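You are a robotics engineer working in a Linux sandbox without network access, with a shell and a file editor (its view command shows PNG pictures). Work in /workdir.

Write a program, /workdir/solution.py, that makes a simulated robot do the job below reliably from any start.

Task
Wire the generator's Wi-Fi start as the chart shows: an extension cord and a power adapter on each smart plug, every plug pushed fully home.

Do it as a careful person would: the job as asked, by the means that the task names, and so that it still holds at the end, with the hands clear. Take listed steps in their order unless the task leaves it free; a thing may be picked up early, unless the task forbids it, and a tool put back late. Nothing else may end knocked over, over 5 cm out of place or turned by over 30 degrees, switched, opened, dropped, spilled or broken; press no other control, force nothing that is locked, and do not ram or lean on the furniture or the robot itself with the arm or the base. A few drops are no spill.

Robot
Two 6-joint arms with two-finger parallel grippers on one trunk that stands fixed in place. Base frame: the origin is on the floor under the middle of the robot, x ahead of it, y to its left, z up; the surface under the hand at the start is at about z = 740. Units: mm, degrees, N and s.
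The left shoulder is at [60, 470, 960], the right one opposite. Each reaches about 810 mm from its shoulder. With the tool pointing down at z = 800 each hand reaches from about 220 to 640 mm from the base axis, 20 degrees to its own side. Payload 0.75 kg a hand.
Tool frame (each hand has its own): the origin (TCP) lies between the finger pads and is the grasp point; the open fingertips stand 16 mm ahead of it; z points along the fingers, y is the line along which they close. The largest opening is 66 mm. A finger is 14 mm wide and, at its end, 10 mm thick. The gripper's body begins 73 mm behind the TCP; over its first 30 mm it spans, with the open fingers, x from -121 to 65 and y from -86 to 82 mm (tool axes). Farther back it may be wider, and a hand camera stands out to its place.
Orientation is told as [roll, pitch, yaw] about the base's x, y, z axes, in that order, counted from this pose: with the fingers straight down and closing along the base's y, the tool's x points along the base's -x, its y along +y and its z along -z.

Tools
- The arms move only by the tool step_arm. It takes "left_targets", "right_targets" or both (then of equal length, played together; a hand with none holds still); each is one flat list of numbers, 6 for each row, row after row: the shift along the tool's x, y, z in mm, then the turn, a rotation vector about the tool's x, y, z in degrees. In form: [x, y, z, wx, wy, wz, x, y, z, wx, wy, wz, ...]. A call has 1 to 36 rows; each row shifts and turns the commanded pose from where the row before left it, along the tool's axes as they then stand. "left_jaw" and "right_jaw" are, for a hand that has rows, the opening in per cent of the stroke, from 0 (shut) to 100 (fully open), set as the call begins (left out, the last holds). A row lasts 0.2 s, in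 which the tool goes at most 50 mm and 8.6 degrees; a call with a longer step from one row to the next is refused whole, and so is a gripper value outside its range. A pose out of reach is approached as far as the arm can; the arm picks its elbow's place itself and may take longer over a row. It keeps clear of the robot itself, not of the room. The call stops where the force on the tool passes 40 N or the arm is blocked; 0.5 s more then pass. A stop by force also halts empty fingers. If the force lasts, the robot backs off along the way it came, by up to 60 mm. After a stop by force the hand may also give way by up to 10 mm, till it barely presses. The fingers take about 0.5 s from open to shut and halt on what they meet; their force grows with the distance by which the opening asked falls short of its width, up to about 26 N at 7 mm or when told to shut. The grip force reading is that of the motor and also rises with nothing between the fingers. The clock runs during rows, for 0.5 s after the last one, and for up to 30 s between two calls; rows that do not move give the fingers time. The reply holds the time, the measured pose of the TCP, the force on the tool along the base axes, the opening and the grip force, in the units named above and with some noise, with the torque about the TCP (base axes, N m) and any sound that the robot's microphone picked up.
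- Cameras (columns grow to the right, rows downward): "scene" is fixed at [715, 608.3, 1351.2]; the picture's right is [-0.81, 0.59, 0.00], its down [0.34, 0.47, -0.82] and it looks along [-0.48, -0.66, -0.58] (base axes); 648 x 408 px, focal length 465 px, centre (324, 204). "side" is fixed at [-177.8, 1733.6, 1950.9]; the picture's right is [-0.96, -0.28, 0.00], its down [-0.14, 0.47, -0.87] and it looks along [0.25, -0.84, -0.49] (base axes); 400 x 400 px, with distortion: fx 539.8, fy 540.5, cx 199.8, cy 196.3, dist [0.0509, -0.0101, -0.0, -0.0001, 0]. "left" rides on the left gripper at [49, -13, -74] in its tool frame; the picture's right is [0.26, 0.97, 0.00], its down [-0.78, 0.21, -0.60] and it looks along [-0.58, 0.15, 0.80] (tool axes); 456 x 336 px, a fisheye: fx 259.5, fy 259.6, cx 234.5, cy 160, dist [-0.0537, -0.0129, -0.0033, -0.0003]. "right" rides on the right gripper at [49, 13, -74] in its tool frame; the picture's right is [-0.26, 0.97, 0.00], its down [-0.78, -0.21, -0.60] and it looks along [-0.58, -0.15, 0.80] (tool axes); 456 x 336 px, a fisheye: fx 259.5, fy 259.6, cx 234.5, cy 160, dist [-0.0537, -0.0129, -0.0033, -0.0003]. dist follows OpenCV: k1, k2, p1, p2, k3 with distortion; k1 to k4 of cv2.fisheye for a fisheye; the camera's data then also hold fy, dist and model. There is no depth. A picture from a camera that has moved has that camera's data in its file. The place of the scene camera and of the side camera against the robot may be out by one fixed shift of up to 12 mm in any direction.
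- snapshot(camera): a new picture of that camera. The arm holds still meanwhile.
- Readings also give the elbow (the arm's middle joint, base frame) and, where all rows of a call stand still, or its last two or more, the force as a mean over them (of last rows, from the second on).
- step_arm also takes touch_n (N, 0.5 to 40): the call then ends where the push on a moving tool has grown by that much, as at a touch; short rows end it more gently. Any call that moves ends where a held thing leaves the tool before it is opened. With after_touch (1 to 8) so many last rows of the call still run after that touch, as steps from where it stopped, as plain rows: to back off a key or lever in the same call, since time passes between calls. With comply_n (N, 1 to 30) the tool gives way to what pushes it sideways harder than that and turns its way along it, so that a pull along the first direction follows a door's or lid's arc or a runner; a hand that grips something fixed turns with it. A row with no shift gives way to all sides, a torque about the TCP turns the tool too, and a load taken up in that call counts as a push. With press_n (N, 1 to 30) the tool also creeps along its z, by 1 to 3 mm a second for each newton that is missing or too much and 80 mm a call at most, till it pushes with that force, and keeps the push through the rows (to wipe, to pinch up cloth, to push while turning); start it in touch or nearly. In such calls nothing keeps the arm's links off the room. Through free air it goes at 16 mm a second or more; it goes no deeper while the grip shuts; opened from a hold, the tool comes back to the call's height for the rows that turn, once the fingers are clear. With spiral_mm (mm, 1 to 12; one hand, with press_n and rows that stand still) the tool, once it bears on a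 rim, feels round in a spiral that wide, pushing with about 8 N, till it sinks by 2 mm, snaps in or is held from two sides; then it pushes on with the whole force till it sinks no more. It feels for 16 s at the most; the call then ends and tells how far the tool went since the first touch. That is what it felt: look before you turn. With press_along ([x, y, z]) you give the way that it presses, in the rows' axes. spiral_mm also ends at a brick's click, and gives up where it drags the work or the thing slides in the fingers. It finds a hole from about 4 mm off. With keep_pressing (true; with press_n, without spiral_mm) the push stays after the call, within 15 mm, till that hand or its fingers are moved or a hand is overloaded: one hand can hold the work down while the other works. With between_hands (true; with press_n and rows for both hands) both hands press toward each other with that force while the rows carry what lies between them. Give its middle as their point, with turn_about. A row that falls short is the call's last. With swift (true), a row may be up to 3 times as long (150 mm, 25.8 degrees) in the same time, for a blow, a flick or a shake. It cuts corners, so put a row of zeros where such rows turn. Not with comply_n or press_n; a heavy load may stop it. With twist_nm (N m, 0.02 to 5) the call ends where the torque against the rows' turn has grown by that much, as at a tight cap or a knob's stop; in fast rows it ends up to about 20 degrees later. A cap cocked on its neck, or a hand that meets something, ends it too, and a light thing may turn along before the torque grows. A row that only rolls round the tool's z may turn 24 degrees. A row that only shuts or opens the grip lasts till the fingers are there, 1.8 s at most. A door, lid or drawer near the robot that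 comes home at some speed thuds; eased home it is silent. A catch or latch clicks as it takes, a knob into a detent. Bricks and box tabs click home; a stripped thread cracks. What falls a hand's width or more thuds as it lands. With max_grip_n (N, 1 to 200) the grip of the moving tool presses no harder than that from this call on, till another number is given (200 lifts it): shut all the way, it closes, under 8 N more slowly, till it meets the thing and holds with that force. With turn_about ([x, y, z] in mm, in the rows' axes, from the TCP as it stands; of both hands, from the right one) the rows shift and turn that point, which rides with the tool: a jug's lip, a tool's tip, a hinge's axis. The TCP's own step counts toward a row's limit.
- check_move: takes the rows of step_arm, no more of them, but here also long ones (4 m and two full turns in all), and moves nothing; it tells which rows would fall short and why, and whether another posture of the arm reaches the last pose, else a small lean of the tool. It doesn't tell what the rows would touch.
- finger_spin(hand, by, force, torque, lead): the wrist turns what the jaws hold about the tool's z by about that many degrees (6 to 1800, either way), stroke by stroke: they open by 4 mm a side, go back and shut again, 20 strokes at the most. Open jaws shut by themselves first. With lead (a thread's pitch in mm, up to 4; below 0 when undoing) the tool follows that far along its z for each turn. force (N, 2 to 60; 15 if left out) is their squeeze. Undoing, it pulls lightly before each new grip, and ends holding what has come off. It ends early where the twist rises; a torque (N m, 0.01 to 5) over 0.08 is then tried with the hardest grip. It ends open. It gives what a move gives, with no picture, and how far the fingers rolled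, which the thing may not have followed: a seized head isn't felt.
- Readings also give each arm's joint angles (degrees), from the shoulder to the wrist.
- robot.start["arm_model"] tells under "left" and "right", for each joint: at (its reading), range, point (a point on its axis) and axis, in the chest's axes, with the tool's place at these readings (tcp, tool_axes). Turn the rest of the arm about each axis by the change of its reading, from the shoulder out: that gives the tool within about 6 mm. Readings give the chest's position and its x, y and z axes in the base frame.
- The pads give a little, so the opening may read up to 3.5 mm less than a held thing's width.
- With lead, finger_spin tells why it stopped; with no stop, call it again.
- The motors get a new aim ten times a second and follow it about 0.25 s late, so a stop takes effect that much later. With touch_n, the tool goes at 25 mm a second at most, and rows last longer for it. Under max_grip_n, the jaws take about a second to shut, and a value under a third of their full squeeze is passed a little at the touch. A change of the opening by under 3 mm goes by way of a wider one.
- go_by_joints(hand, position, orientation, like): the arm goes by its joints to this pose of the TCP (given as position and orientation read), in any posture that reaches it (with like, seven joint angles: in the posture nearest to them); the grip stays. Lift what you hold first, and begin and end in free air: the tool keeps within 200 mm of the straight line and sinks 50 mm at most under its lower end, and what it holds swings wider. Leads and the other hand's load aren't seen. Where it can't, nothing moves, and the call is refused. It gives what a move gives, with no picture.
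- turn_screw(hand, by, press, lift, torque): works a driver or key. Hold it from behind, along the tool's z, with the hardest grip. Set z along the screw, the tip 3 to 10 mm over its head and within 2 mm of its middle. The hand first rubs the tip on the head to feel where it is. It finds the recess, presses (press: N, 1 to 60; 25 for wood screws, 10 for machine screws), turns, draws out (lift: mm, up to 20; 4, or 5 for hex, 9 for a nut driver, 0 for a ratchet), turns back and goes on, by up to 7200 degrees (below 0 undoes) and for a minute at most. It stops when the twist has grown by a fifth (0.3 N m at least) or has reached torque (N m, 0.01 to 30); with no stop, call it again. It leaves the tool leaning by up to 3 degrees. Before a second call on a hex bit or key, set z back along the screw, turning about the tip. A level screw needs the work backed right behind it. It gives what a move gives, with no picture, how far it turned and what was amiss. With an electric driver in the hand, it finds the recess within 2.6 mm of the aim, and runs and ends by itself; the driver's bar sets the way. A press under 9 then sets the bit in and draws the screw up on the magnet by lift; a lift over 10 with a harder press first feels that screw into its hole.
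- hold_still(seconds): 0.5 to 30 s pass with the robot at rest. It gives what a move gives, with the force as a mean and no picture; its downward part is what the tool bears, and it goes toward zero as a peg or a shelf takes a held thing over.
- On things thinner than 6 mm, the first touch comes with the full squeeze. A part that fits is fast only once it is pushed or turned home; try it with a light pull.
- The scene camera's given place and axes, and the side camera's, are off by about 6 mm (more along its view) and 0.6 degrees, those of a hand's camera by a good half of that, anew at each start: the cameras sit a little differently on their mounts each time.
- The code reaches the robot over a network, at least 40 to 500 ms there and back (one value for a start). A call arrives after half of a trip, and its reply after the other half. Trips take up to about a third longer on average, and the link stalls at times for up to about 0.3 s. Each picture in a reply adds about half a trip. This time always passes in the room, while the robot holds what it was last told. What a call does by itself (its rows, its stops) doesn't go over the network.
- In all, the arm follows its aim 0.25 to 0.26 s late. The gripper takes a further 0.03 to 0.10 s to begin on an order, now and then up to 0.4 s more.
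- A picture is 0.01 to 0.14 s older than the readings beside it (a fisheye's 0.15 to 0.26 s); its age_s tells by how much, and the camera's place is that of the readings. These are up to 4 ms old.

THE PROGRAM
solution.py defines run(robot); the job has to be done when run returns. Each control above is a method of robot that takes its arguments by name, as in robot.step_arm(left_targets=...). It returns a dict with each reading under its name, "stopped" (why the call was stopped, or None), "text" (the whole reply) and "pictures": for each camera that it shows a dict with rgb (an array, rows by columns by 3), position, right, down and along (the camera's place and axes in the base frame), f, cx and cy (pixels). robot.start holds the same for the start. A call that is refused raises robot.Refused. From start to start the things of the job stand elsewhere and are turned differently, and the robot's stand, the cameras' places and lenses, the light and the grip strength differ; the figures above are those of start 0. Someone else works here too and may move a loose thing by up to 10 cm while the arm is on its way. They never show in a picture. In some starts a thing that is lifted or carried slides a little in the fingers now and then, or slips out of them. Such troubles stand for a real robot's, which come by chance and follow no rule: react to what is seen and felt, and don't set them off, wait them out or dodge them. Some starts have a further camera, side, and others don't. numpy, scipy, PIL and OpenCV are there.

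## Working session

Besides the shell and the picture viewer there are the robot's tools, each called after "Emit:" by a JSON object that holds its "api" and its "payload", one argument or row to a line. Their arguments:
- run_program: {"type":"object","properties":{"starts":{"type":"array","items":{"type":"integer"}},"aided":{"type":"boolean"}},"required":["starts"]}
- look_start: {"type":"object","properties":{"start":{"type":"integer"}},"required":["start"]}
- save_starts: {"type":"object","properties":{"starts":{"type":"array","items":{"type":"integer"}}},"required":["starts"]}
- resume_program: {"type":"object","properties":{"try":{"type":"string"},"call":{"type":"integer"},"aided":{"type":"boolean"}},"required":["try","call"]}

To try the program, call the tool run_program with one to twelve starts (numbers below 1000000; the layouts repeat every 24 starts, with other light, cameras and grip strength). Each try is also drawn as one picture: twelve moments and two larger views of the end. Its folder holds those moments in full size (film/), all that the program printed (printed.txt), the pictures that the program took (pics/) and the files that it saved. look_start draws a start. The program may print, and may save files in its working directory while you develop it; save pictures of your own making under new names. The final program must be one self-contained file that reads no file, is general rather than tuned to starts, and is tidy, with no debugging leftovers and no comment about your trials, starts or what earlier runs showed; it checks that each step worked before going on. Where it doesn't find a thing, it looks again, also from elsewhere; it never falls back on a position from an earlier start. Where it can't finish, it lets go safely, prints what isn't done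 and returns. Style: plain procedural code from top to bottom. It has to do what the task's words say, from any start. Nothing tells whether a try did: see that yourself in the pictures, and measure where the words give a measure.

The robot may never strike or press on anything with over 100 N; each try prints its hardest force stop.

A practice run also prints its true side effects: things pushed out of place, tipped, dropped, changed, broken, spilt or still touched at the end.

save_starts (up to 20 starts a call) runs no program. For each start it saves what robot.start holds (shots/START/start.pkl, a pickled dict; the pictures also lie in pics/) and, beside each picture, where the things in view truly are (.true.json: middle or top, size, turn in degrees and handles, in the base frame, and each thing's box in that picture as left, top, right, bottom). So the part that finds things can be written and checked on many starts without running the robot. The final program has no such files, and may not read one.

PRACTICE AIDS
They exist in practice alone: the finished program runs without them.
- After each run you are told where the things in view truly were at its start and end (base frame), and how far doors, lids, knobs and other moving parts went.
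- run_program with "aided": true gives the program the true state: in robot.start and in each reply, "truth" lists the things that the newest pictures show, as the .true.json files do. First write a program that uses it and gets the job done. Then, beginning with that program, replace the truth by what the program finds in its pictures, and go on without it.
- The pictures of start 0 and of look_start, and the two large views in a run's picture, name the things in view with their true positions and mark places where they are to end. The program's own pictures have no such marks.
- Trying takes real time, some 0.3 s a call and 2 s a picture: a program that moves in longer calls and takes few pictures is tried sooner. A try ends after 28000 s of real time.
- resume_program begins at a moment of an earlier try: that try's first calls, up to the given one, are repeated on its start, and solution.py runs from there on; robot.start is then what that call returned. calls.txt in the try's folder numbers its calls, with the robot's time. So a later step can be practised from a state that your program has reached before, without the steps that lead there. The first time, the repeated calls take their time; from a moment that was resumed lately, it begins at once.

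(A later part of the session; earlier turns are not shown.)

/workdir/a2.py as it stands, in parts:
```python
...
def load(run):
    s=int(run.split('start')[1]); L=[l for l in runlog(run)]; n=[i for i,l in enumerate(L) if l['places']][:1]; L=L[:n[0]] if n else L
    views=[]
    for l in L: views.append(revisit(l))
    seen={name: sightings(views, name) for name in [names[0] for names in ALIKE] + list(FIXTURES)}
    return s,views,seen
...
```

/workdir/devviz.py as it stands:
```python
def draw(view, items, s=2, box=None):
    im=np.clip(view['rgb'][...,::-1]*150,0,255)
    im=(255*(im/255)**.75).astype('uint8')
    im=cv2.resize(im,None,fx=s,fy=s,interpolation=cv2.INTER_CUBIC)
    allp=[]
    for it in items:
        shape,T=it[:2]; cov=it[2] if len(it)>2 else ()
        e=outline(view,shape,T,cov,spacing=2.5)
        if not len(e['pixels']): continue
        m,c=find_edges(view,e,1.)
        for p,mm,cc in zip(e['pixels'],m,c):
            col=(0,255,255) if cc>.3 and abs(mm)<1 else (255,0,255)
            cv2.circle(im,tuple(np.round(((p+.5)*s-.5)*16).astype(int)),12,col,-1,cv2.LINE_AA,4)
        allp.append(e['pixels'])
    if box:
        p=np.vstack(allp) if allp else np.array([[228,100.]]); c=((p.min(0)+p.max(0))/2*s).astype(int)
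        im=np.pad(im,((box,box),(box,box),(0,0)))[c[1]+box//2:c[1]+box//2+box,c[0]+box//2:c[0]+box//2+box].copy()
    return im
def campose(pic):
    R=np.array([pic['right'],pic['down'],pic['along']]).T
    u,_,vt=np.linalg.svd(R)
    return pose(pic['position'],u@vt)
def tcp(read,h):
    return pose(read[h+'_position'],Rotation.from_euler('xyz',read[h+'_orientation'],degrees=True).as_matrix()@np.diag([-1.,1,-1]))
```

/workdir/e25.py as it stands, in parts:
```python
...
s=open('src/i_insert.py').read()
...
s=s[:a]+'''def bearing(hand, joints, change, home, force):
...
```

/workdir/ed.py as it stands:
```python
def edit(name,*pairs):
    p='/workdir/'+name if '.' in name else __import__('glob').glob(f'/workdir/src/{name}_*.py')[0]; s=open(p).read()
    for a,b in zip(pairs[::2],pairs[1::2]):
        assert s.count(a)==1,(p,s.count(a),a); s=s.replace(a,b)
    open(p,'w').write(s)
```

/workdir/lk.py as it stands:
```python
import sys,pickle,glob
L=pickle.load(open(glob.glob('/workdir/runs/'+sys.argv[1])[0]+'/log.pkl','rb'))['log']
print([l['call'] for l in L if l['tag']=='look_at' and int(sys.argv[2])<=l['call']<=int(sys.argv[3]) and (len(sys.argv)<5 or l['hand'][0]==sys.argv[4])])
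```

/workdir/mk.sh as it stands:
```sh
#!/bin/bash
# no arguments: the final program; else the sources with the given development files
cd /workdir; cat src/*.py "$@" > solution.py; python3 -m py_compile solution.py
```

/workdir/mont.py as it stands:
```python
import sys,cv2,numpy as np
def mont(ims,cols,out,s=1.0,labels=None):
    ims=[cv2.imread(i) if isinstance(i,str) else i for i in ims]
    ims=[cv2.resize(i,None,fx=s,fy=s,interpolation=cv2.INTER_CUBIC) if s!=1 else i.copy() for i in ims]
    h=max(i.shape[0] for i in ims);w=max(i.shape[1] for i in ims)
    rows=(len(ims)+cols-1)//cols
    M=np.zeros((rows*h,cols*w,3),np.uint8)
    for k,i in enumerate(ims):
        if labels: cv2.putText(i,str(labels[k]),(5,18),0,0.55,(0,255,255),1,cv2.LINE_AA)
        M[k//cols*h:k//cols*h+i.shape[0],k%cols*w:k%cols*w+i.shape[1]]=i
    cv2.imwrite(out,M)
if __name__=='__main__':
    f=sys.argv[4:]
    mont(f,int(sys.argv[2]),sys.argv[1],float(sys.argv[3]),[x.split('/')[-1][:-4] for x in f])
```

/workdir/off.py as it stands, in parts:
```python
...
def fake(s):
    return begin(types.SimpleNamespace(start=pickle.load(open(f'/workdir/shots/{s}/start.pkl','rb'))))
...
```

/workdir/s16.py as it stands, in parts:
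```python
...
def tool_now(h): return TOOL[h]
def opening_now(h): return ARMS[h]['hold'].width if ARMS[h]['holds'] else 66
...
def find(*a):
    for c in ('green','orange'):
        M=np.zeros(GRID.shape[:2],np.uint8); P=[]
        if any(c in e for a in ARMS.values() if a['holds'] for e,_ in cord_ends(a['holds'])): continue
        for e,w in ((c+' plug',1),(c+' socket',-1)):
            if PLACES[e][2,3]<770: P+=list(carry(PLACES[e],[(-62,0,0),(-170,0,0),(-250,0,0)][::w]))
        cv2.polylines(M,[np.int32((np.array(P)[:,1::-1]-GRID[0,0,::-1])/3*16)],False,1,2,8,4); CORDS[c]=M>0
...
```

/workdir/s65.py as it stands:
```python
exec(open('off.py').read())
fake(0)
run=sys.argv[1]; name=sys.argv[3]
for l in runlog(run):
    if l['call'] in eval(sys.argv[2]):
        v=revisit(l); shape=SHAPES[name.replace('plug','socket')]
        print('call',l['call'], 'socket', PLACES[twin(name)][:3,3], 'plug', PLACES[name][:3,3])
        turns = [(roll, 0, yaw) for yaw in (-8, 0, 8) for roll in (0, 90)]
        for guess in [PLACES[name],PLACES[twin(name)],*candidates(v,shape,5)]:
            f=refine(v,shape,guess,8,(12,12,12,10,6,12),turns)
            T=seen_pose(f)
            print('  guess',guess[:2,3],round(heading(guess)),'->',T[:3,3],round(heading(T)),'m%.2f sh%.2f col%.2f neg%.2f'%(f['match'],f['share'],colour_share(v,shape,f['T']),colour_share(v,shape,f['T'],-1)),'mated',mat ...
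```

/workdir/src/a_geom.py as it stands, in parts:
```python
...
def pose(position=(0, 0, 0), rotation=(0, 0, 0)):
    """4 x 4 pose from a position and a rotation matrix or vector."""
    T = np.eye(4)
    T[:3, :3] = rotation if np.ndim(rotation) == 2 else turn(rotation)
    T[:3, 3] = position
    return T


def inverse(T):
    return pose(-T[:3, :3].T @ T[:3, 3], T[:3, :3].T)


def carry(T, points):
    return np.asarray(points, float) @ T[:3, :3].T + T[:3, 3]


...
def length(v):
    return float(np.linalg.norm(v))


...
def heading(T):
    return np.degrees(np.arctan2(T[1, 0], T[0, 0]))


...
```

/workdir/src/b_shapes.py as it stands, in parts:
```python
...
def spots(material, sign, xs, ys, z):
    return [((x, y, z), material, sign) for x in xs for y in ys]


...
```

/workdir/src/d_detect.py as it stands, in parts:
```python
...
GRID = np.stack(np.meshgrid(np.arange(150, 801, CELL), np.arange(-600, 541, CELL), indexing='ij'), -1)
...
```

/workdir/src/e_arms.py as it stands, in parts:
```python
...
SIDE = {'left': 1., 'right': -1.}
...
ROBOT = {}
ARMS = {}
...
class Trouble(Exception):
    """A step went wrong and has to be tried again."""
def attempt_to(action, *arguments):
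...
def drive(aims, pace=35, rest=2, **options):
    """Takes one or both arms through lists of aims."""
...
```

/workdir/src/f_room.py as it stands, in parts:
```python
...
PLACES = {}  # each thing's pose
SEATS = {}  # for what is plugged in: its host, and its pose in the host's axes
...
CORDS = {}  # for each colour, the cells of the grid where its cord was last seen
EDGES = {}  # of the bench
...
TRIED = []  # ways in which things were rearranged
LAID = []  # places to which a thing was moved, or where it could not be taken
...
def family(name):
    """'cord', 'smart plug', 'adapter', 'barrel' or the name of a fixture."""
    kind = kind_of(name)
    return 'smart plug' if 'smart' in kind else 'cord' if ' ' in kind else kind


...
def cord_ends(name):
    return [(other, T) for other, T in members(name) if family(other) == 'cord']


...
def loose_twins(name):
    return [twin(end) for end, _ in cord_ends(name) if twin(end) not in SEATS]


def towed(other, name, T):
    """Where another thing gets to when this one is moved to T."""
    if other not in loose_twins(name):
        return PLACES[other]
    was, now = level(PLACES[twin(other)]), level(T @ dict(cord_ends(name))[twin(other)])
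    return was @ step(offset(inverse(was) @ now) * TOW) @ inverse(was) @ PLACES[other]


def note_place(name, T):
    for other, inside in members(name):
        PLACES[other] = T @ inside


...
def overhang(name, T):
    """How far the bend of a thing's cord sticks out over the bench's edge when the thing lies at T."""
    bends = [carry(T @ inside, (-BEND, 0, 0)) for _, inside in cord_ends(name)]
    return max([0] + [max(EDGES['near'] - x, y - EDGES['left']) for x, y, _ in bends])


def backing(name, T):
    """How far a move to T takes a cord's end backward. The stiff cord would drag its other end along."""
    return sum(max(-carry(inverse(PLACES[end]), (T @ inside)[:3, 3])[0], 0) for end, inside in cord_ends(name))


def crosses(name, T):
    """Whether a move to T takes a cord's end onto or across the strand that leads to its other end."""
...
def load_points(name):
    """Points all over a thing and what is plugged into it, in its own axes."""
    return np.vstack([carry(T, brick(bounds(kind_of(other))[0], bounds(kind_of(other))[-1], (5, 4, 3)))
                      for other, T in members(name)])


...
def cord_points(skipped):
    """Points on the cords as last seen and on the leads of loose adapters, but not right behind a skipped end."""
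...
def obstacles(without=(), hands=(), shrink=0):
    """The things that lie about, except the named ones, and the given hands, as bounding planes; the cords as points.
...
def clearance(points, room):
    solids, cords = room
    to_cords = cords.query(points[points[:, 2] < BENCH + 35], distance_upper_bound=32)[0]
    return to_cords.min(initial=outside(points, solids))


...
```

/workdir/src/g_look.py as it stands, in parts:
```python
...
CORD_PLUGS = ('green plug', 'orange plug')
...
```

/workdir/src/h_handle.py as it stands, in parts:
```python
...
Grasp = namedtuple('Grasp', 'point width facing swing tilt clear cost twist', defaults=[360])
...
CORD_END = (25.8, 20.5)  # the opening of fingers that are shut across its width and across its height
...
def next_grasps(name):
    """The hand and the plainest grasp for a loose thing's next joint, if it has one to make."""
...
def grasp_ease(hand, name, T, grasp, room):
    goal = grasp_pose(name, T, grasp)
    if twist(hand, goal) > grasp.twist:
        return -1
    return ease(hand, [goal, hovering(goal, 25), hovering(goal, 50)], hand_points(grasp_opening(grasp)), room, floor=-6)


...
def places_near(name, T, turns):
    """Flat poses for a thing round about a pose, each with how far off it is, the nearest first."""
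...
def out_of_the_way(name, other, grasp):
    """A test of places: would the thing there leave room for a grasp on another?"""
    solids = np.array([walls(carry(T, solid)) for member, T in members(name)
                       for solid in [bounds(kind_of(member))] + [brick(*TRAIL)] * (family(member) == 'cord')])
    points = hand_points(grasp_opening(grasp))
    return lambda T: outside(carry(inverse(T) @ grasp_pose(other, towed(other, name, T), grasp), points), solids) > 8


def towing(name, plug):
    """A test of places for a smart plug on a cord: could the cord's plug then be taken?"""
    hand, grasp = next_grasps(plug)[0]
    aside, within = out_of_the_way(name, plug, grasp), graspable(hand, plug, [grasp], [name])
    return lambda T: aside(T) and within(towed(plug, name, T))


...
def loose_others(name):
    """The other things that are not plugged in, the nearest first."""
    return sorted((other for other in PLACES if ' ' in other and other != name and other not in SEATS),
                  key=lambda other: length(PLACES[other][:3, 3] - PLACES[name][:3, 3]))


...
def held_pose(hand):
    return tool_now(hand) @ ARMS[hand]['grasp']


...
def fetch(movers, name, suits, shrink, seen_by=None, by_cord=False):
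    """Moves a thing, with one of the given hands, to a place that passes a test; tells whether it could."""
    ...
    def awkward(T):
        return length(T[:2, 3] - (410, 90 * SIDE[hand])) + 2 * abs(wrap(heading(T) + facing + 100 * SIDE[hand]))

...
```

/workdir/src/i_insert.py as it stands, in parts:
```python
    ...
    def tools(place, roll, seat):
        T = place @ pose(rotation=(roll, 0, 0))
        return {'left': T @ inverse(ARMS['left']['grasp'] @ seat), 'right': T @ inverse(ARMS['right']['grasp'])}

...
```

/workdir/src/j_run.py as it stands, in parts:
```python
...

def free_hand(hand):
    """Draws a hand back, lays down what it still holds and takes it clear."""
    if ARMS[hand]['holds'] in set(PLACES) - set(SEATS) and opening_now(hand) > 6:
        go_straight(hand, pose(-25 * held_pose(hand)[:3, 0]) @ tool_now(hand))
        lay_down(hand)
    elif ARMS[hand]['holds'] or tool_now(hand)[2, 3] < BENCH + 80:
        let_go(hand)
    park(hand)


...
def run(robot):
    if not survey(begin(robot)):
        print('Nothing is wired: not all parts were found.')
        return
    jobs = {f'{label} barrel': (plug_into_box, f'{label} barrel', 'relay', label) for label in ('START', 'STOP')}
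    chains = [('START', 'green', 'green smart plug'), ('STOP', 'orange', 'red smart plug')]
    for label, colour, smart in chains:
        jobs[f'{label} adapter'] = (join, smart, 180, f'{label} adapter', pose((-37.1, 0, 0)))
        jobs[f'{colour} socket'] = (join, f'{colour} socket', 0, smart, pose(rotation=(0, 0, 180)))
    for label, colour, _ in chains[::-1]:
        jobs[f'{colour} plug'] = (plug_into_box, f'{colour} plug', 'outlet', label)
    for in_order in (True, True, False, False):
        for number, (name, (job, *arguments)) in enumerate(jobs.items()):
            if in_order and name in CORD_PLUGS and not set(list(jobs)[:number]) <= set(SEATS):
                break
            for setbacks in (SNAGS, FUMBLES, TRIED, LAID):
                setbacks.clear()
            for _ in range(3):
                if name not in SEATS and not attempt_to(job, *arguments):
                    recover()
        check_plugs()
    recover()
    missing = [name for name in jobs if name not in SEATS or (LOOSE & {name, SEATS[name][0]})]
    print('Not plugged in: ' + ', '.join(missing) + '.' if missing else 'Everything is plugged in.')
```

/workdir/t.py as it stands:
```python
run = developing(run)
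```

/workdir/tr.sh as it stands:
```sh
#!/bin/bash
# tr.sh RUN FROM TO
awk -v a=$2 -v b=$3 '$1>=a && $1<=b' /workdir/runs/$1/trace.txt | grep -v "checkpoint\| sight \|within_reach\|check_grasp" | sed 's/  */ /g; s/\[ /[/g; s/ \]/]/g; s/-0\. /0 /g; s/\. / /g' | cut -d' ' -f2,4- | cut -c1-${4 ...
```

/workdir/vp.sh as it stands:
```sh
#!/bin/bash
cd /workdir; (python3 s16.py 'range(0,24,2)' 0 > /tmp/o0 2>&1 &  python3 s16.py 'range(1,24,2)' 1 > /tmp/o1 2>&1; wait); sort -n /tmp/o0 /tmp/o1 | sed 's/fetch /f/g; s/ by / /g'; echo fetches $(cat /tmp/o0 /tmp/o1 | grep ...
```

```bash
cd /workdir && cat > s68.py <<'E'
exec(open('off.py').read())
import re,os
fake(0); out=[]
runs=[d for d in sorted(glob.glob('runs/03[678]_*')+glob.glob('runs/04[12]_*')) if os.path.exists(d+'/log.pkl')][int(sys.argv[1])::2]
for d in runs:
    L=pickle.load(open(d+'/log.pkl','rb'))['log']; tr=open(d+'/trace.txt').read().split('\n'); s=int(d.split('start')[1])
    for i,t in enumerate(tr):
        m=re.match(r'\s*(\d+)\s+\d+   lay_down right',t)
        if not m: continue
        call=int(m[1]); l=[x for x in L if x['call']<=call][-1]; nxs=[x for x in L if x['call']>call]
        if not nxs or 'cords' not in l: continue
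        nx=nxs[0]
        ROBOT['reply']=l['reply']; ARMS.update(pickle.loads(pickle.dumps(l['arms']))); PLACES.clear(); PLACES.update(nx['places']); SEATS.clear(); SEATS.update(nx['seats'])
        for a in ARMS.values(): a['hold']=a['hold'] and Grasp(*a['hold'])
        ARMS['left']['holds']=None
        hand='right'; name,grasp=ARMS[hand]['holds'],ARMS[hand]['hold']
        if not name or not cord_ends(name): continue
        CORDS.clear(); CORDS.update({c:np.unpackbits(m)[:GRID[...,0].size].reshape(GRID.shape[:2])>0 for c,m in nx['cords'].items()})
        EDGES.update(near=PLACES['outlet'][0,3]-345,left=PLACES['outlet'][1,3]+338)
        done=PLACES[name].copy()
        if d[5:8]=='042':
            tw=loose_twins(name)[0]; PLACES[tw]=towed(tw,name,held_pose(hand))
        note_place(name,held_pose(hand))
        room, body = obstacles([name]), load_points(name)
        W=[(other,out_of_the_way(name, other, later)) for other in loose_others(name) for taker, later in next_grasps(other) if grasp_ease(taker, other, PLACES[other], later, obstacles([name, other])) > .15]
        tows = [towing(name, plug) for plug in loose_twins(name)]
        hanging = max(overhang(name, PLACES[name]) + 10, 40); C=[]
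        for way,T in places_near(name,PLACES[name],(0,15,-15,30,-30,45,-45)):
            if way>260: break
            placed=carry(T,body); gap=clearance(placed,room)
            if gap<=8 or placed[:,0].min()<=EDGES['near']+7 or overhang(name,T)>=hanging or grasp_ease(hand,name,T,grasp,room)<=.15: continue
            C.append((*T[:2,3],heading(T),way,max(30-gap,0),backing(name,T),crosses(name,T),sum(1-t(T) for t in tows),sum(not w(T) for o,w in W if o not in loose_twins(name)),sum(not w(T) for o,w in W if o in loose_twins(name)),length(T[:2,3]-PLACES[name][:2,3])))
        out.append(dict(run=d[5:],lay=s%24,name=name,C=np.array(C,float),done=done,at=PLACES[name].copy(),places=dict(PLACES),cords=cord_points([name]),res=open(d+'/printed.txt').read().strip().split('\n')[-1][:40]))
        print(d,call,name,len(C),flush=True)
pickle.dump(out,open('/tmp/ld%s.pkl'%sys.argv[1],'wb'))
E
time (python3 s68.py 0 > /tmp/l0 2>&1 & python3 s68.py 1 > /tmp/l1 2>&1; wait); tail -3 /tmp/l0 /tmp/l1; cat /tmp/l0 /tmp/l1 | wc -l
```

```text
53
real	2m16.768s
user	4m31.414s
sys	0m0.232s
tail: option used in invalid context -- 3
```

```bash
cd /workdir && tail -n 4 /tmp/l0; tail -n 4 /tmp/l1; cat > s69.py <<'E'
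import pickle,numpy as np
D=sorted(pickle.load(open('/tmp/ld0.pkl','rb'))+pickle.load(open('/tmp/ld1.pkl','rb')),key=lambda d:(d['lay'],d['name'],d['run']))
V={'cur':lambda x,y,h,way,gap,back,cr,tow,w,wt,d: way+4*gap+1.5*back+300*cr+120*tow+70*(w+wt),
   'q300':lambda x,y,h,way,gap,back,cr,tow,w,wt,d: way+d*d/150+4*gap+1.5*back+300*cr+120*tow+70*w,
   'q200':lambda x,y,h,way,gap,back,cr,tow,w,wt,d: way+d*d/150+4*gap+1.5*back+200*cr+120*tow+70*w,
   'far':lambda x,y,h,way,gap,back,cr,tow,w,wt,d: way+3*np.maximum(d-120,0)+4*gap+1.5*back+200*cr+120*tow+70*w}
for d in D:
    C=d['C']; s='%2d %s %-5s at %4d,%4d did %4d,%4d'%(d['lay'],d['run'].replace('_start',' ').ljust(7),d['name'][:5],*d['at'][:2,3],*d['done'][:2,3])
    for k,f in V.items():
        if len(C): c=C[np.argmin(f(*C.T))]; s+=' | %4d,%4d/%3d d%3d%s%s%s'%(*c[:3],c[10],'X' if c[6] else ' ','t' if c[7]>.5 else ' ','w' if c[8] else ' ')
    print(s,'' if d['res'].startswith('Every') else 'FAIL')
E
python3 s69.py
```

```text
runs/042_start164 206 green smart plug 192
runs/042_start164 340 red smart plug 292
runs/042_start167 243 green smart plug 153
runs/042_start167 380 red smart plug 228
runs/042_start160 209 green smart plug 111
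runs/042_start160 356 red smart plug 342
runs/042_start165 196 green smart plug 177
runs/042_start165 348 red smart plug 378
 0 042 144 green at  289,  95 did  417,   1 |  299, 155/107 d 61 tw |  299, 155/107 d 61 tw |  299, 155/107 d 61 tw |  299, 155/107 d 61 tw FAIL
 2 038 98  green at  344,  27 did  324,   8 |  304,   7/101 d 44    |  304,   7/101 d 44    |  304,   7/101 d 44    |  304,   7/101 d 44    
 2 041 122 green at  316,  25 did  317,   4 |  301,  25/ 87 d 15    |  301,  25/ 87 d 15    |  301,  25/ 87 d 15    |  301,  25/ 87 d 15    
 2 042 146 green at  316,  -3 did  324,  -5 |  321,  -3/ 87 d  4    |  321,  -3/ 87 d  4    |  321,  -3/ 87 d  4    |  321,  -3/ 87 d  4    
 2 038 98  red s at  444,  25 did  466, -13 |  459, -15/104 d 42    |  459,  24/104 d 15    |  459,  24/104 d 15    |  459, -15/104 d 42    
 2 041 122 red s at  442,  28 did  465,  -9 |  457, -11/104 d 42    |  457, -11/104 d 42    |  457, -11/104 d 42    |  457, -11/104 d 42    
 2 042 146 red s at  447,  40 did  401,-124 |  367,-159/ 66 d215 t  |  382,-117/ 81 d170 t  |  527,   0/ 66 d 89Xt  |  527,   0/ 66 d 89Xt  
 7 038 103 green at  280, -16 did  276, -87 |  275, -76/105 d 60    |  275, -56/105 d 40    |  275, -56/105 d 40    |  275, -76/105 d 60    
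 7 041 127 green at  278, -14 did  277, -63 |  273, -54/105 d 40    |  273, -54/105 d 40    |  273, -54/105 d 40    |  273, -54/105 d 40    
 7 042 151 green at  280, -18 did  276,-148 |  280,-118/ 90 d 99 t  |  275, -59/105 d 40 t  |  275, -59/105 d 40 t  |  280,-118/ 90 d 99 t  
 7 038 103 red s at  447, -86 did  449, -76 |  447, -86/102 d  0 t  |  447, -86/102 d  0 t  |  447, -86/102 d  0 t  |  447, -86/102 d  0 t  
 7 041 127 red s at  451, -68 did  429, -81 |  431, -88/114 d 28    |  431, -88/114 d 28    |  431, -88/114 d 28    |  431, -88/114 d 28    
 7 042 151 red s at  354,   0 did  407, -20 |  389,  20/ 93 d 40    |  389,  20/ 93 d 40    |  389,  20/ 93 d 40    |  389,  20/ 93 d 40    
 9 038 105 green at  313, -70 did  268, -71 |  288,-150/105 d 84    |  288,-110/105 d 47    |  288,-110/105 d 47    |  288,-150/105 d 84    
 9 038 105 red s at  402, -14 did  421, -16 |  422, -14/113 d 19 t  |  422, -14/113 d 19 t  |  422, -14/113 d 19 t  |  422, -14/113 d 19 t  
10 038 106 green at  306, 153 did  314,  74 |  297,  76/ 94 d 78 t  |  297, 116/ 94 d 38 t  |  297, 116/ 94 d 38 t  |  297,  76/ 94 d 78 t  FAIL
10 041 130 green at  354, 172 did  322, 123 |  319, 114/110 d 67    |  319, 114/110 d 67    |  319, 114/110 d 67    |  319, 114/110 d 67    FAIL
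10 042 154 green at  308, 156 did  316,  79 |  299,  58/ 94 d 98 t  |  299,  98/ 94 d 58 t  |  299,  98/ 94 d 58 t  |  299,  58/ 94 d 98 t  FAIL
10 038 106 red s at  436,  59 did  435,  57 |  436,  19/100 d 39    |  436,  19/100 d 39    |  436,  19/100 d 39    |  436,  19/100 d 39    FAIL
10 041 130 red s at  426,  85 did  452,  65 |  426, -14/101 d 99    |  426, -14/101 d 99    |  426, -14/101 d 99    |  426, -14/101 d 99    FAIL
10 042 154 red s at  466,  36 did  466,  35 |  466,  36/102 d  0 t  |  466,  36/102 d  0 t  |  466,  36/102 d  0 t  |  466,  36/102 d  0 t  FAIL
11 041 131 green at  311, -77 did  331,  81 |  302,-137/107 d 60 t  |  302,-137/107 d 60 t  |  302,-137/107 d 60 t  |  302,-137/107 d 60 t  FAIL
11 042 155 green at  312, -91 did  312,-138 |  452,-111/ 77 d141X   |  312,  28/ 77 d120 t  |  312,-171/ 77 d 79Xt  |  312,-191/ 77 d 99Xt  
11 041 131 red s at  453,  84 did  474,  64 |  448, -15/104 d100    |  453,   4/ 89 d 79    |  453,   4/ 89 d 79    |  448, -15/104 d100    FAIL
11 042 155 red s at  457,  -8 did  522, -64 |  457,  -8/113 d  0 t  |  457,  -8/113 d  0 t  |  457,  -8/113 d  0 t  |  457,  -8/113 d  0 t  
14 041 134 green at  328, 126 did  307, 126 |  303, 127/ 92 d 24    |  303, 127/ 92 d 24    |  303, 127/ 92 d 24    |  303, 127/ 92 d 24    
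14 041 134 red s at  344, -15 did  307, -42 |  340, -35/ 92 d 19    |  340, -35/ 92 d 19    |  340, -35/ 92 d 19    |  340, -35/ 92 d 19    
15 038 111 green at  324,  91 did  324,  91 |  324,  91/ 77 d  0    |  324,  91/ 77 d  0    |  324,  91/ 77 d  0    |  324,  91/ 77 d  0    
15 038 111 red s at  451,  50 did  490,  52 |  491,  50/ 90 d 39 t  |  491,  50/ 90 d 39 t  |  491,  50/ 90 d 39 t  |  491,  50/ 90 d 39 t  
16 038 112 green at  305, 126 did  463,  48 |  315, -73/108 d199 tw |  409, -55/ 63 d209 t  |  465,  66/ 78 d170Xt  |  465,  66/ 78 d170Xt  
16 042 160 green at  302,  83 did  329,-114 |  326,-117/ 74 d202    |  386, -77/ 74 d181    |  386, -77/ 74 d181    |  442,  23/ 89 d152 t  FAIL
16 038 112 red s at  328, -54 did  446, -74 |  303,-114/ 93 d 64 t  |  303, -94/ 93 d 46 t  |  303, -94/ 93 d 46 t  |  303,-114/ 93 d 64 t  
16 042 160 red s at  288, -81 did  310,-265 |  308,-281/ 89 d200 t  |  308,-261/ 89 d181 t  |  308,-261/ 89 d181 t  |  308,-261/ 89 d181 t  FAIL
17 041 137 green at  322, -19 did  323, -40 |  322, -39/101 d 19    |  322, -39/101 d 19    |  322, -39/101 d 19    |  322, -39/101 d 19    
17 041 137 red s at  411,  56 did  466, -42 |  426,-103/104 d160  w |  466, -43/104 d114 t  |  466, -43/104 d114 t  |  466, -43/104 d114 t  
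20 038 116 green at  319, 158 did  312,  81 |  319, 138/ 78 d 19 t  |  319, 138/ 78 d 19 t  |  319, 138/ 78 d 19 t  |  319, 138/ 78 d 19 t  FAIL
20 041 140 green at  324, 158 did  317,  79 |  315,  78/108 d 80 t  |  315,  98/108 d 60 t  |  315,  98/108 d 60 t  |  315,  78/108 d 80 t  
20 042 164 green at  324, 154 did  315,  93 |  315,  94/108 d 60 t  |  315,  94/108 d 60 t  |  315,  94/108 d 60 t  |  315,  94/108 d 60 t  
20 038 116 red s at  451,  80 did  455,  93 |  442,  42/ 96 d 38    |  442,  42/ 96 d 38    |  442,  42/ 96 d 38    |  442,  42/ 96 d 38    FAIL
20 041 140 red s at  451,  81 did  456,  91 |  442,  43/ 96 d 38    |  442,  43/ 96 d 38    |  442,  43/ 96 d 38    |  442,  43/ 96 d 38    
20 042 164 red s at  452,  80 did  429,  71 |  417,  61/111 d 38    |  417,  61/111 d 38    |  417,  61/111 d 38    |  417,  61/111 d 38    
21 038 117 green at  321,  62 did  321,  63 |  321,  62/ 89 d  0    |  321,  62/ 89 d  0    |  321,  62/ 89 d  0    |  321,  62/ 89 d  0    FAIL
21 041 141 green at  324,  69 did  305,  71 |  304,  69/ 89 d 19    |  304,  69/ 89 d 19    |  304,  69/ 89 d 19    |  304,  69/ 89 d 19    
21 042 165 green at  321,  65 did  322,  65 |  301,  65/ 89 d 19    |  321,  45/ 89 d 19    |  321,  45/ 89 d 19    |  301,  65/ 89 d 19    
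21 038 117 red s at  429,  24 did  451,  14 |  449,   4/ 66 d 28 t  |  449,   4/ 66 d 28 t  |  449,   4/ 66 d 28 t  |  449,   4/ 66 d 28 t  FAIL
21 041 141 red s at  424, -59 did  427, -62 |  444, -39/ 89 d 28    |  444, -39/ 89 d 28    |  444, -39/ 89 d 28    |  444, -39/ 89 d 28    
21 042 165 red s at  430,  21 did  446,  -7 |  430,   1/ 66 d 19 t  |  430,   1/ 66 d 19 t  |  430,   1/ 66 d 19 t  |  430,   1/ 66 d 19 t  
23 038 119 green at  379, 120 did  398,  21 |  379,  60/ 89 d 59 t  |  379,  60/ 89 d 59 t  |  379,  60/ 89 d 59 t  |  379,  60/ 89 d 59 t  FAIL
23 041 143 green at  287,   9 did  287,   8 |  287,   9/ 89 d  0    |  287,   9/ 89 d  0    |  287,   9/ 89 d  0    |  287,   9/ 89 d  0    
23 042 167 green at  305,  29 did  287,  29 |  285,  29/ 90 d 20    |  285,  29/ 90 d 20    |  285,  29/ 90 d 20    |  285,  29/ 90 d 20    
23 038 119 red s at  318, 120 did  294, 136 |  293, 141/ 90 d 32 t  |  293, 141/ 90 d 32 t  |  293, 141/ 90 d 32 t  |  293, 141/ 90 d 32 t  FAIL
23 041 143 red s at  421,  53 did  441,  -4 |  421, -46/ 89 d100    |  436,  13/104 d 42    |  436,  13/104 d 42    |  421, -46/ 89 d100    
23 042 167 red s at  426,  70 did  408, -61 |  406, -49/ 89 d121    |  406, -29/ 89 d101    |  406, -29/ 89 d101    |  406, -49/ 89 d121    
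```

```bash
cd /workdir && python3 lk.py 042_start144 400 416 l; python3 s65.py 042_start144 '[406,408]' 'orange socket' | cut -c1-160; python3 show.py 042_start144 '[406,408]' 2; ./tr.sh 042_start160 356 400 150 | grep -v ' fit '
```

```text
[406, 408, 410, 412, 414, 416]
call 406 socket [497.13 -16.66 750.28] plug [393.49  58.03 750.5 ]
  guess [393.49  58.03] -80 -> [396.03  53.96 750.  ] -80 m0.00 sh1.00 col0.00 neg1.00 mated False prong -0.79 d 125
  guess [497.13 -16.66] -91 -> [497.56 -18.   749.19] -91 m0.97 sh0.61 col1.00 neg1.00 mated False prong -0.00 d 2
  guess [495.  -3.] -90 -> [494.52 -16.43 755.55] -90 m0.89 sh0.56 col1.00 neg0.50 mated False prong -0.00 d 6
  guess [504.  30.] 60 -> [508.26  31.51 749.54] 65 m0.40 sh0.84 col0.71 neg0.62 mated False prong -0.80 d 24
  guess [489.  30.] 120 -> [488.51  30.31 748.93] 114 m0.36 sh0.77 col0.92 neg0.57 mated False prong -0.70 d 23
  guess [480.   0.] -150 -> [486.42  -4.18 751.18] -144 m0.12 sh0.74 col0.80 neg0.78 mated False prong -0.00 d 7
  guess [426.  -6.] -100 -> [424.88  -9.66 751.6 ] -96 m0.35 sh1.00 col0.33 neg0.90 mated False prong -0.00 d 72
call 408 socket [497.03 -17.53 750.5 ] plug [393.49  58.03 750.5 ]
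  guess [393.49  58.03] -80 -> [393.95  55.16 750.1 ] -80 m0.00 sh1.00 col0.00 neg1.00 mated False prong -0.70 d 128
  guess [497.03 -17.53] -91 -> [497.03 -17.53 750.5 ] -91 m0.00 sh0.00 col0.00 neg1.00 mated False prong -0.00 d 0
  guess [429.  -9.] -90 -> [431.84  -8.28 750.57] -95 m0.50 sh0.82 col1.00 neg0.27 mated False prong -0.00 d 65
  guess [423. 189.] -90 -> [421.27 177.93 744.13] -90 m0.25 sh1.00 col0.00 neg1.00 mated False prong -0.00 d 210
  guess [492. 192.] -80 -> [484.45 193.02 748.74] -87 m0.28 sh1.00 col0.33 neg1.00 mated False prong -0.00 d 211
  guess [429. 210.] 90 -> [432.02 218.86 756.07] 89 m0.38 sh1.00 col0.00 neg1.00 mated False prong -0.00 d 221
  guess [495. 150.] 90 -> [488.58 147.51 747.63] 98 m0.38 sh1.00 col0.27 neg0.64 mated False prong -0.00 d 139
356 lay_down right
356 put_down right [308 -271 756.]/89
359 let_go right
361 plug_into_box orange plug outlet STOP
361 park right
362 uncover left orange plug
362 pick left orange plug
362 find left orange plug
362 glance left orange plug [367.3 -202.1 750.5] 0 200
362 glance left orange plug [367.3 -202.1 750.5] -50 270
364 glance left orange plug [307.3 -132.1 750.5] 0 250
366 glance left orange plug [307.3 -272.1 750.5] 0 250
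366 glance left orange plug [437.3 -202.1 750.5] -90 250
366 glance left orange plug [320 0 740.] 0 280
369 glance left orange plug [320 170 740.] 0 280
371 glance left orange plug [320 340 740.] 0 280
373 glance left orange plug [450 0 740.] 0 280
375 glance left orange plug [450 170 740.] 0 280
377 glance left orange plug [450 340 740.] 0 280
379 glance left orange plug [580 0 740.] 0 280
379 glance left orange plug [580 170 740.] 0 280
381 glance left orange plug [580 340 740.] 0 280
383 park left
384 glance right orange plug [320 0 740.] 0 280
386 park right
387 park left
387 glance right orange plug [320 -170 740.] 0 280
389 park right
390 rearrange left orange plug 0
390 tow orange plug 0
390 fetch red smart plug  0
390 fetch orange plug  0 left
390 make_way orange plug 0
390 tow orange plug 8
390 fetch red smart plug  8
390 fetch orange plug  8 left
390 make_way orange plug 8
390 hand_over left orange plug
390 fetch orange plug  0 left True
390 bring_closer left orange plug 0
390 fetch orange plug  8 left
390 park left
390 find right orange plug
390 glance right orange plug [469.3 -163.9 750.5] 0 200
392 take right orange plug G((-14, 0) f0 s0 t0) False
395 run_up miss [-0.1 -0.4 0.6 -0.2 -0.1 0.9]
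397 before shutting: miss (base) [0.5 -0.2 2.] F [0.8 -0.6 0.5]
399 opening 25.4
399 put_down right [470 -137 750.]/-87
```

View /workdir/v/a.png

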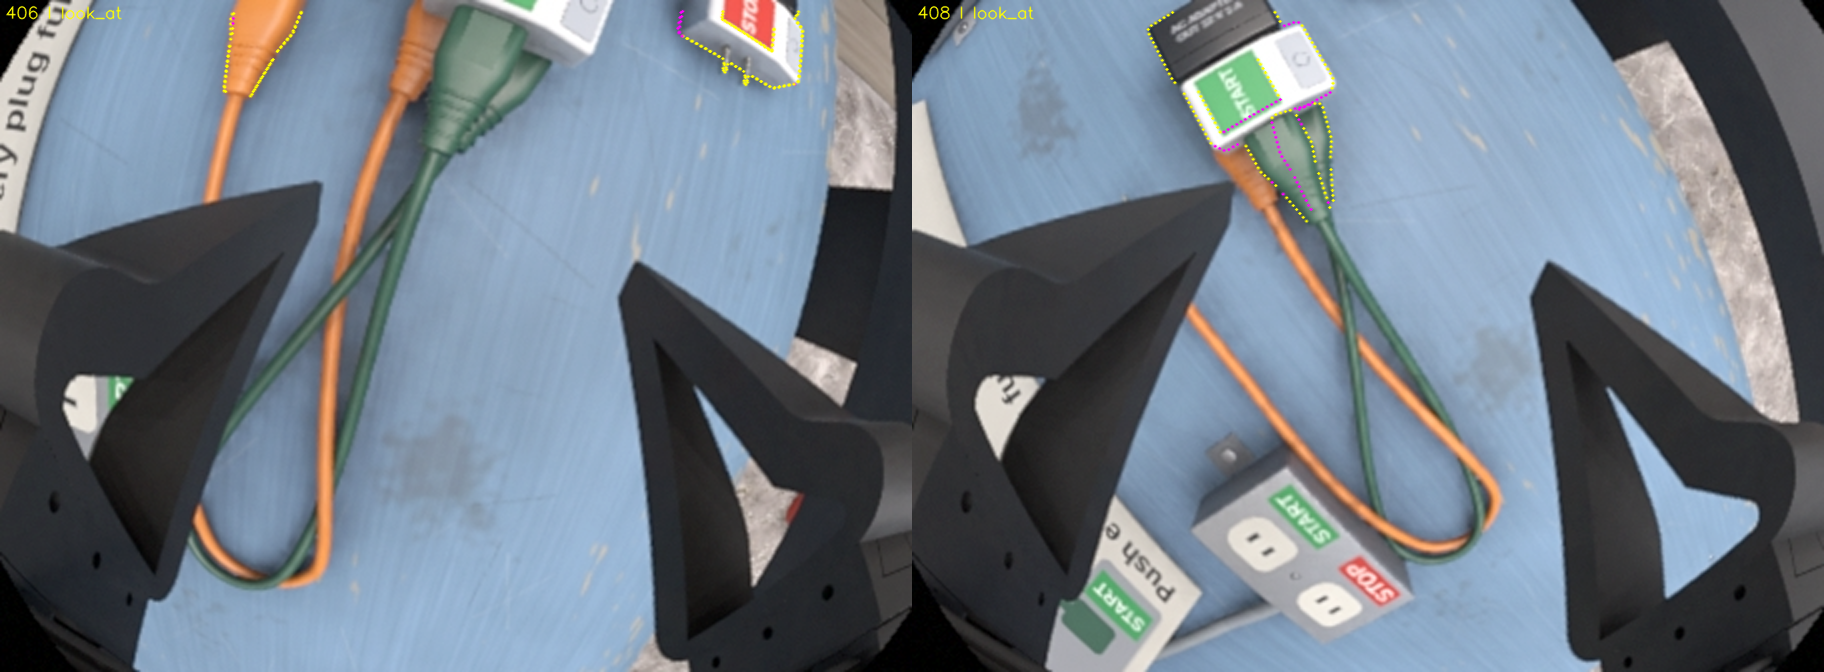

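```bash
cd /workdir && cat > e30.py <<'E'
from ed import edit
edit('f', '''def backing(name, T):
    """How far a move to T takes a cord's end backward. The stiff cord would drag its other end along."""
    return sum(max(-carry(inverse(PLACES[end]), (T @ inside)[:3, 3])[0], 0) for end, inside in cord_ends(name))
''', '''def dragging(name, T):
    """How badly a move to T drags a stiff cord about, by taking its end backward or very far."""
    shifts = [carry(inverse(PLACES[end]), (T @ inside)[:3, 3]) for end, inside in cord_ends(name)]
    return sum(1.5 * max(-shift[0], 0) + 3 * max(length(shift) - 130, 0) for shift in shifts)
''')
edit('h', '1.5 * backing(name, T)', 'dragging(name, T)',
'''    costs = (0, .3, .05, .3, .75) if name in CORD_PLUGS else''', '''    costs = (0, .3, .05, .3, .75) if name in CORD_PLUGS or 'barrel' in name else''',
'''    wishes = [out_of_the_way(name, other, later) for other in loose_others(name) for taker, later in next_grasps(other)
              if grasp_ease(taker, other, PLACES[other], later, obstacles([name, other])) > .15]
    tows = [towing(name, plug) for plug in loose_twins(name) if family(name) == 'smart plug']
''', '''    tows = {plug: towing(name, plug) for plug in loose_twins(name) if family(name) == 'smart plug'}
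    wishes = [out_of_the_way(name, other, later) for other in loose_others(name) for taker, later in next_grasps(other)
              if other not in tows and grasp_ease(taker, other, PLACES[other], later, obstacles([name, other])) > .15]
''', 'for test in tows)', 'for test in tows.values())',
'''def rearrange(hand, name, facing):''', '''def unbury(name):
    """Moves a smart plug well aside, since it may lie on a thing that is not to be seen."""
    smart = min((other for other in loose_others(name) if family(other) == 'smart plug'),
                key=lambda other: length(PLACES[other][:3, 3] - PLACES[name][:3, 3]) + 90 * TRIED.count((name, other)))
    TRIED.append((name, smart))
    LAID.append((smart, PLACES[smart][:3, 3]))
    return any(fetch(SIDE, smart, lambda T: abs(T[axis, 3] - PLACES[smart][axis, 3]) > 75, 8) for axis in (0, 1))


def rearrange(hand, name, facing):''',
'''        find(hand, name)
        choices =''', '''        if not attempt_to(find, hand, name):
            if busy or not unbury(name):
                raise Trouble(f'the {name} is out of reach')
            find(hand, name)
        choices =''',
'''    """Takes a thing for a joint. A cord's end that is caught rolled gets time to creep square between the pads."""
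''', '''    """Takes a thing for a joint."""
''', '''    for _ in range(4):
        if family(name) == 'cord' and min(abs(opening_now(hand) - np.array(CORD_END))) > 1:
            drive({hand: [ARMS[hand]['aim']]}, rest=25)
''', '')
edit('i', 'max(matches[1::2]) < .35:', 'max(matches[1::2]) < (.35 if unsure else .25):',
'''    They meet low and close to where the host lay, so that a cord keeps its shape."""
''', '''    They meet low and close to where the host lay, so that a cord keeps its shape. A socket that has to be
    rolled is rolled down toward its cord's other strand; the other way, that strand would flip across."""
''', '''    roll, seat = min(product(range(0, 360, 45), (seat, seat @ pose(rotation=(180, 0, 0)))),
                     key=lambda choice: max(T[2, 2] for T in tools(np.eye(4), *choice).values()))
''', '''    def awkward(choice):
        poses = tools(np.eye(4), *choice)
        return max(T[2, 2] for T in poses.values()) + .2 * side * poses['left'][2, 1]

    side = sum(np.sign(carry(inverse(tool_now('left')), PLACES[plug][:3, 3])[1]) for plug in loose_twins(host))
    roll, seat = min(product(range(0, 360, 45), (seat, seat @ pose(rotation=(180, 0, 0)))), key=awkward)
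''')
edit('b', '''    return (spots('green', 1, (x + 2.5, x + 14.5), (-49, -37, -25, -13), 0)
            + spots('red', 1, (x + 2.5, x + 14.5), (13, 25, 37, 49), 0) + spots('bench', -1, (-15, 20), (-54, 0, 54), 0))
''', '''    across, along = (x + 2.5, x + 14.5), np.arange(13, 50, 12)
    return (spots('green', 1, across, -along, 0) + spots('red', 1, across, along, 0)
            + spots('bench', -1, (-15, 20), (-54, 0, 54), 0))
''')
E
python3 e30.py && awk 'length>120{print FILENAME": "FNR}' src/*.py; grep -n "backing" src/*.py hook.py s16.py; sed -n 60,140p hook.py
```

```text
    return f
def fit_pair(views, shapes, poses, priors, spreads, *a):
    P, m = _fit_pair(views, shapes, poses, priors, spreads, *a)
    for k, v in enumerate(views):
        own = P[k + 1]; oth = own @ (inverse(P[0]) if k else P[0])
        overlay(v, shapes[k], own, v['covering'] + (covers(shapes[1 - k], oth) if len(views) > 1 else [])); overlay(v, shapes[1 - k], oth, v['covering'] + covers(shapes[k], own))
        v['entry']['pair'] = (poses, priors, P)
    note('pair', np.round(m, 2).tolist(), 'dX', offset(inverse(priors[0]) @ P[0]), 'slip', *[offset(inverse(a) @ b) for a, b in zip(priors[1:], P[1:])])
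    return P, m
_measure = measure
def measure(hand, host, link, *a):
    link = _measure(hand, host, link, *a); home = anchor(host) @ link @ DEV['seat']
    note('tips', prong_tips(hand, home), 'ang', angles(inverse(home) @ held_pose(hand)))
    return link
_insert = insert
def insert(hand, host, seat):
    DEV['seat'] = seat; return _insert(hand, host, seat)
def checkpoint(*a):
    DEV['states'][DEV['call']] = pickle.dumps((PLACES, SEATS, plain_arms())); note('checkpoint')
def restore(robot, folder, call):
    D = pickle.load(open(f'/workdir/runs/{folder}/log.pkl', 'rb'))
    P, S, A = pickle.loads(D['states'][call]) if call in D['states'] else [(l['places'], l['seats'], l['arms']) for l in D['log'] if l['call'] == call][0]
    for a in A.values(): a['hold'] = a['hold'] and Grasp(*a['hold'])
    PLACES.update(P); SEATS.update(S); ARMS.update(A); DEV['call'] = call
    ROBOT.update(robot=robot, reply=robot.start)
for n in ('recover', 'find', 'rearrange', 'fetch', 'make_way', 'bring_closer', 'make_room', 'hand_over', 'put_down', 'let_go', 'park', 'lay_down', 'sight', 'enter', 'within_reach', 'stand_by', 'uncover', 'tow'): traced(n)
for n in ('plug_into_box', 'join', 'pick', 'insert'): traced(n, after=checkpoint)
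traced('push', True); traced('slide'); traced('check_plug')
traced('survey', after=lambda r, *a: (note(r, EDGES, ARMS['left']['bias'], ARMS['right']['bias'], *[f'{n} {brief(T)}' for n, T in PLACES.items()]), checkpoint()))
traced('take', after=lambda r, h, *a: note('opening', opening_now(h)))
traced('glance'); traced('meeting', after=lambda r, *a: note('meet', brief(r[1]), brief(r[2])))
traced('check_grasp', after=lambda r, h, *a: note('pads', carry(inverse(ARMS[h]['grasp']), (0, 0, 8)), 'lean %.0f' % np.degrees(np.arcsin(ARMS[h]['grasp'][2, 0]))))
_run_up = run_up
def run_up(hand, T, *d):
    _run_up(hand, T, *d); note('run_up miss', offset(inverse(T) @ tool_now(hand)))
_grip, _onward = grip, onward
def onward(hand, T): DEV['goal'] = T; return _onward(hand, T)
def grip(hand, opening):
    if opening == 0: note('before shutting: miss (base)', tool_now(hand)[:3, 3] - DEV['goal'][:3, 3], 'F', np.array(ROBOT['reply'][hand + '_force']))
    _grip(hand, opening)
def developing(f):
    def g(robot):
        try: f(Spy(robot))
        except Exception: print(traceback.format_exc()[-900:])
        finally:
            note('end: real %.0f s, cpu %.0f s, mem %d' % (time.time() - DEV['t0'], time.process_time(), __import__('resource').getrusage(0).ru_maxrss / 1000))
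            pickle.dump({'log': DEV['log'], 'states': DEV['states']}, open('log.pkl', 'wb'))
    return g
```

```bash
cd /workdir && cat > e31.py <<'E'
from ed import edit
edit('j', '''def free_hand(hand):''', '''PATIENCE = 3000  # seconds after which no further step is begun


def free_hand(hand):''', '''                if name not in SEATS and not attempt_to(job, *arguments):''',
'''                if name not in SEATS and ROBOT['reply']['time'] < PATIENCE and not attempt_to(job, *arguments):''')
edit('hook.py', "'uncover', 'tow')", "'uncover', 'tow', 'unbury')")
E
python3 e31.py; cat /tmp/o0 /tmp/o1 > /dev/null; cp /tmp/o0 /tmp/p0; cp /tmp/o1 /tmp/p1; time ./vp.sh | cut -c1-260
```

```text
0 19s fr STOP barrel #1; (STOP barrel 134); fr START adapter #1; fl green socket #1; ([263  48]/-95>[256 111]/-109); (greenS 93); fr redS #1; (redS 56); fr STOP adapter #1; fl green plug -40#1; ([310  32]/-79>[330  52]/-75)
1 14s fr STOP barrel #1; (STOP barrel 152); fr redS #1; fr STOP adapter #1; (redS 75); fr redS #; (redS 146)
2 17s fr redS #1; (redS 111); fl or socket #1; ([436  73]/-130>[446  70]/-108); (redS 100); fr redS #0; fr redS #; (redS 84)
3 5s fr redS #1; (redS 176); fr redS #; (redS 87)
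4 6s (greenS 56); (greenS 140); fr redS #1; (redS 63); fl redS #
5 9s (greenS 100); fr redS #1; (redS 89); (redS 82)
6 4s (greenS 80); fr redS #1
7 108s fr STOP barrel #1; (STOP barrel 141); fr START adapter #1; (greenS 100); fr redS #1; (redS 65); fr or socket #1; ([510 -46]/-112>[420 -26]/-101); fr or plug #8; ([539 -96]/-103>[502 -37]/-101); fr redS #0
8 4s fr STOP barrel #1; (STOP barrel 126); fl redS #1; (redS 80); (redS 100); fr redS #
9 2s (greenS 103); fr redS #1; (redS 67); fr STOP adapter #1
10 5s fr STOP barrel #1; (STOP barrel 134); meet green socket [ 17. -92.  56.]; fr redS #1; fr STOP adapter #1; (redS 102)
11 3s fr STOP barrel #4; (STOP barrel 152); fr greenS #1; (greenS 120); fr redS #1; (redS 67); (redS 61)
12 6s fr STOP barrel #1; (STOP barrel 134); fr START adapter #1; (greenS 60); fr STOP adapter #1; fr greenS #0
13 3s fr STOP barrel #1; (STOP barrel 116); (greenS 59); fl redS #1; (redS 161); fr greenS #0; (greenS 181)
14 14s (greenS 189); fl redS #8; (redS 58); fl redS #1; (redS 65); fr redS #; (redS 146)
15 3s fr STOP barrel #1; (STOP barrel 134); fr STOP adapter #1; fl or socket -6#4; ([528 132]/-90>[491 133]/-87); meet or socket [-28. -65.  40.]
16 24s fr START barrel #1; (START barrel 62); fr STOP barrel #1; (STOP barrel 116); fl green socket #1; ([315 120]/-87>[295 120]/-89); (greenS 186); fr redS #1; (redS 63); fl redS #1; (redS 121); fl or plug -40#4; ([355  57]/-108>[475  37]/-87); fl redS #; (re
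17 5s fr STOP barrel #1; (STOP barrel 52); (greenS 107); fl redS #1; (redS 87); (redS 120); fr redS #0; (redS 84); fr redS #; (redS 89)
18 8s (greenS 60); fr redS #1; (redS 101)
19 2s fr STOP barrel #1; (STOP barrel 134); (greenS 80); fr redS #1; (redS 104); (redS 100)
20 12s fr STOP barrel #1; (STOP barrel 79); fr greenS #1; (greenS 80); fr redS #1; fl green plug -40#1; ([345 111]/-81>[345 131]/-80)
21 2s fr redS #1; (redS 139); fl or socket #1; ([494  78]/-121>[464  76]/-103); (redS 88); fr redS #; (redS 89)
22 6s fr STOP barrel #1; (greenS 80); fr redS #1
23 4s fr STOP barrel #1; (STOP barrel 72); (greenS 50); fl green socket #1; ([280  99]/-78>[294  39]/-91); fr redS #1; (redS 91); (redS 56); fl or socket #1; ([432  98]/-117>[422  97]/-97); (redS 100)
fetches 77 old 74
real	2m38.912s
user	5m7.899s
sys	0m0.270s
```

```bash
cd /workdir && ./mk.sh hook.py t.py && rm -rf old/src_043 && cp -r src old/src_043
```

```text
(no output)
```

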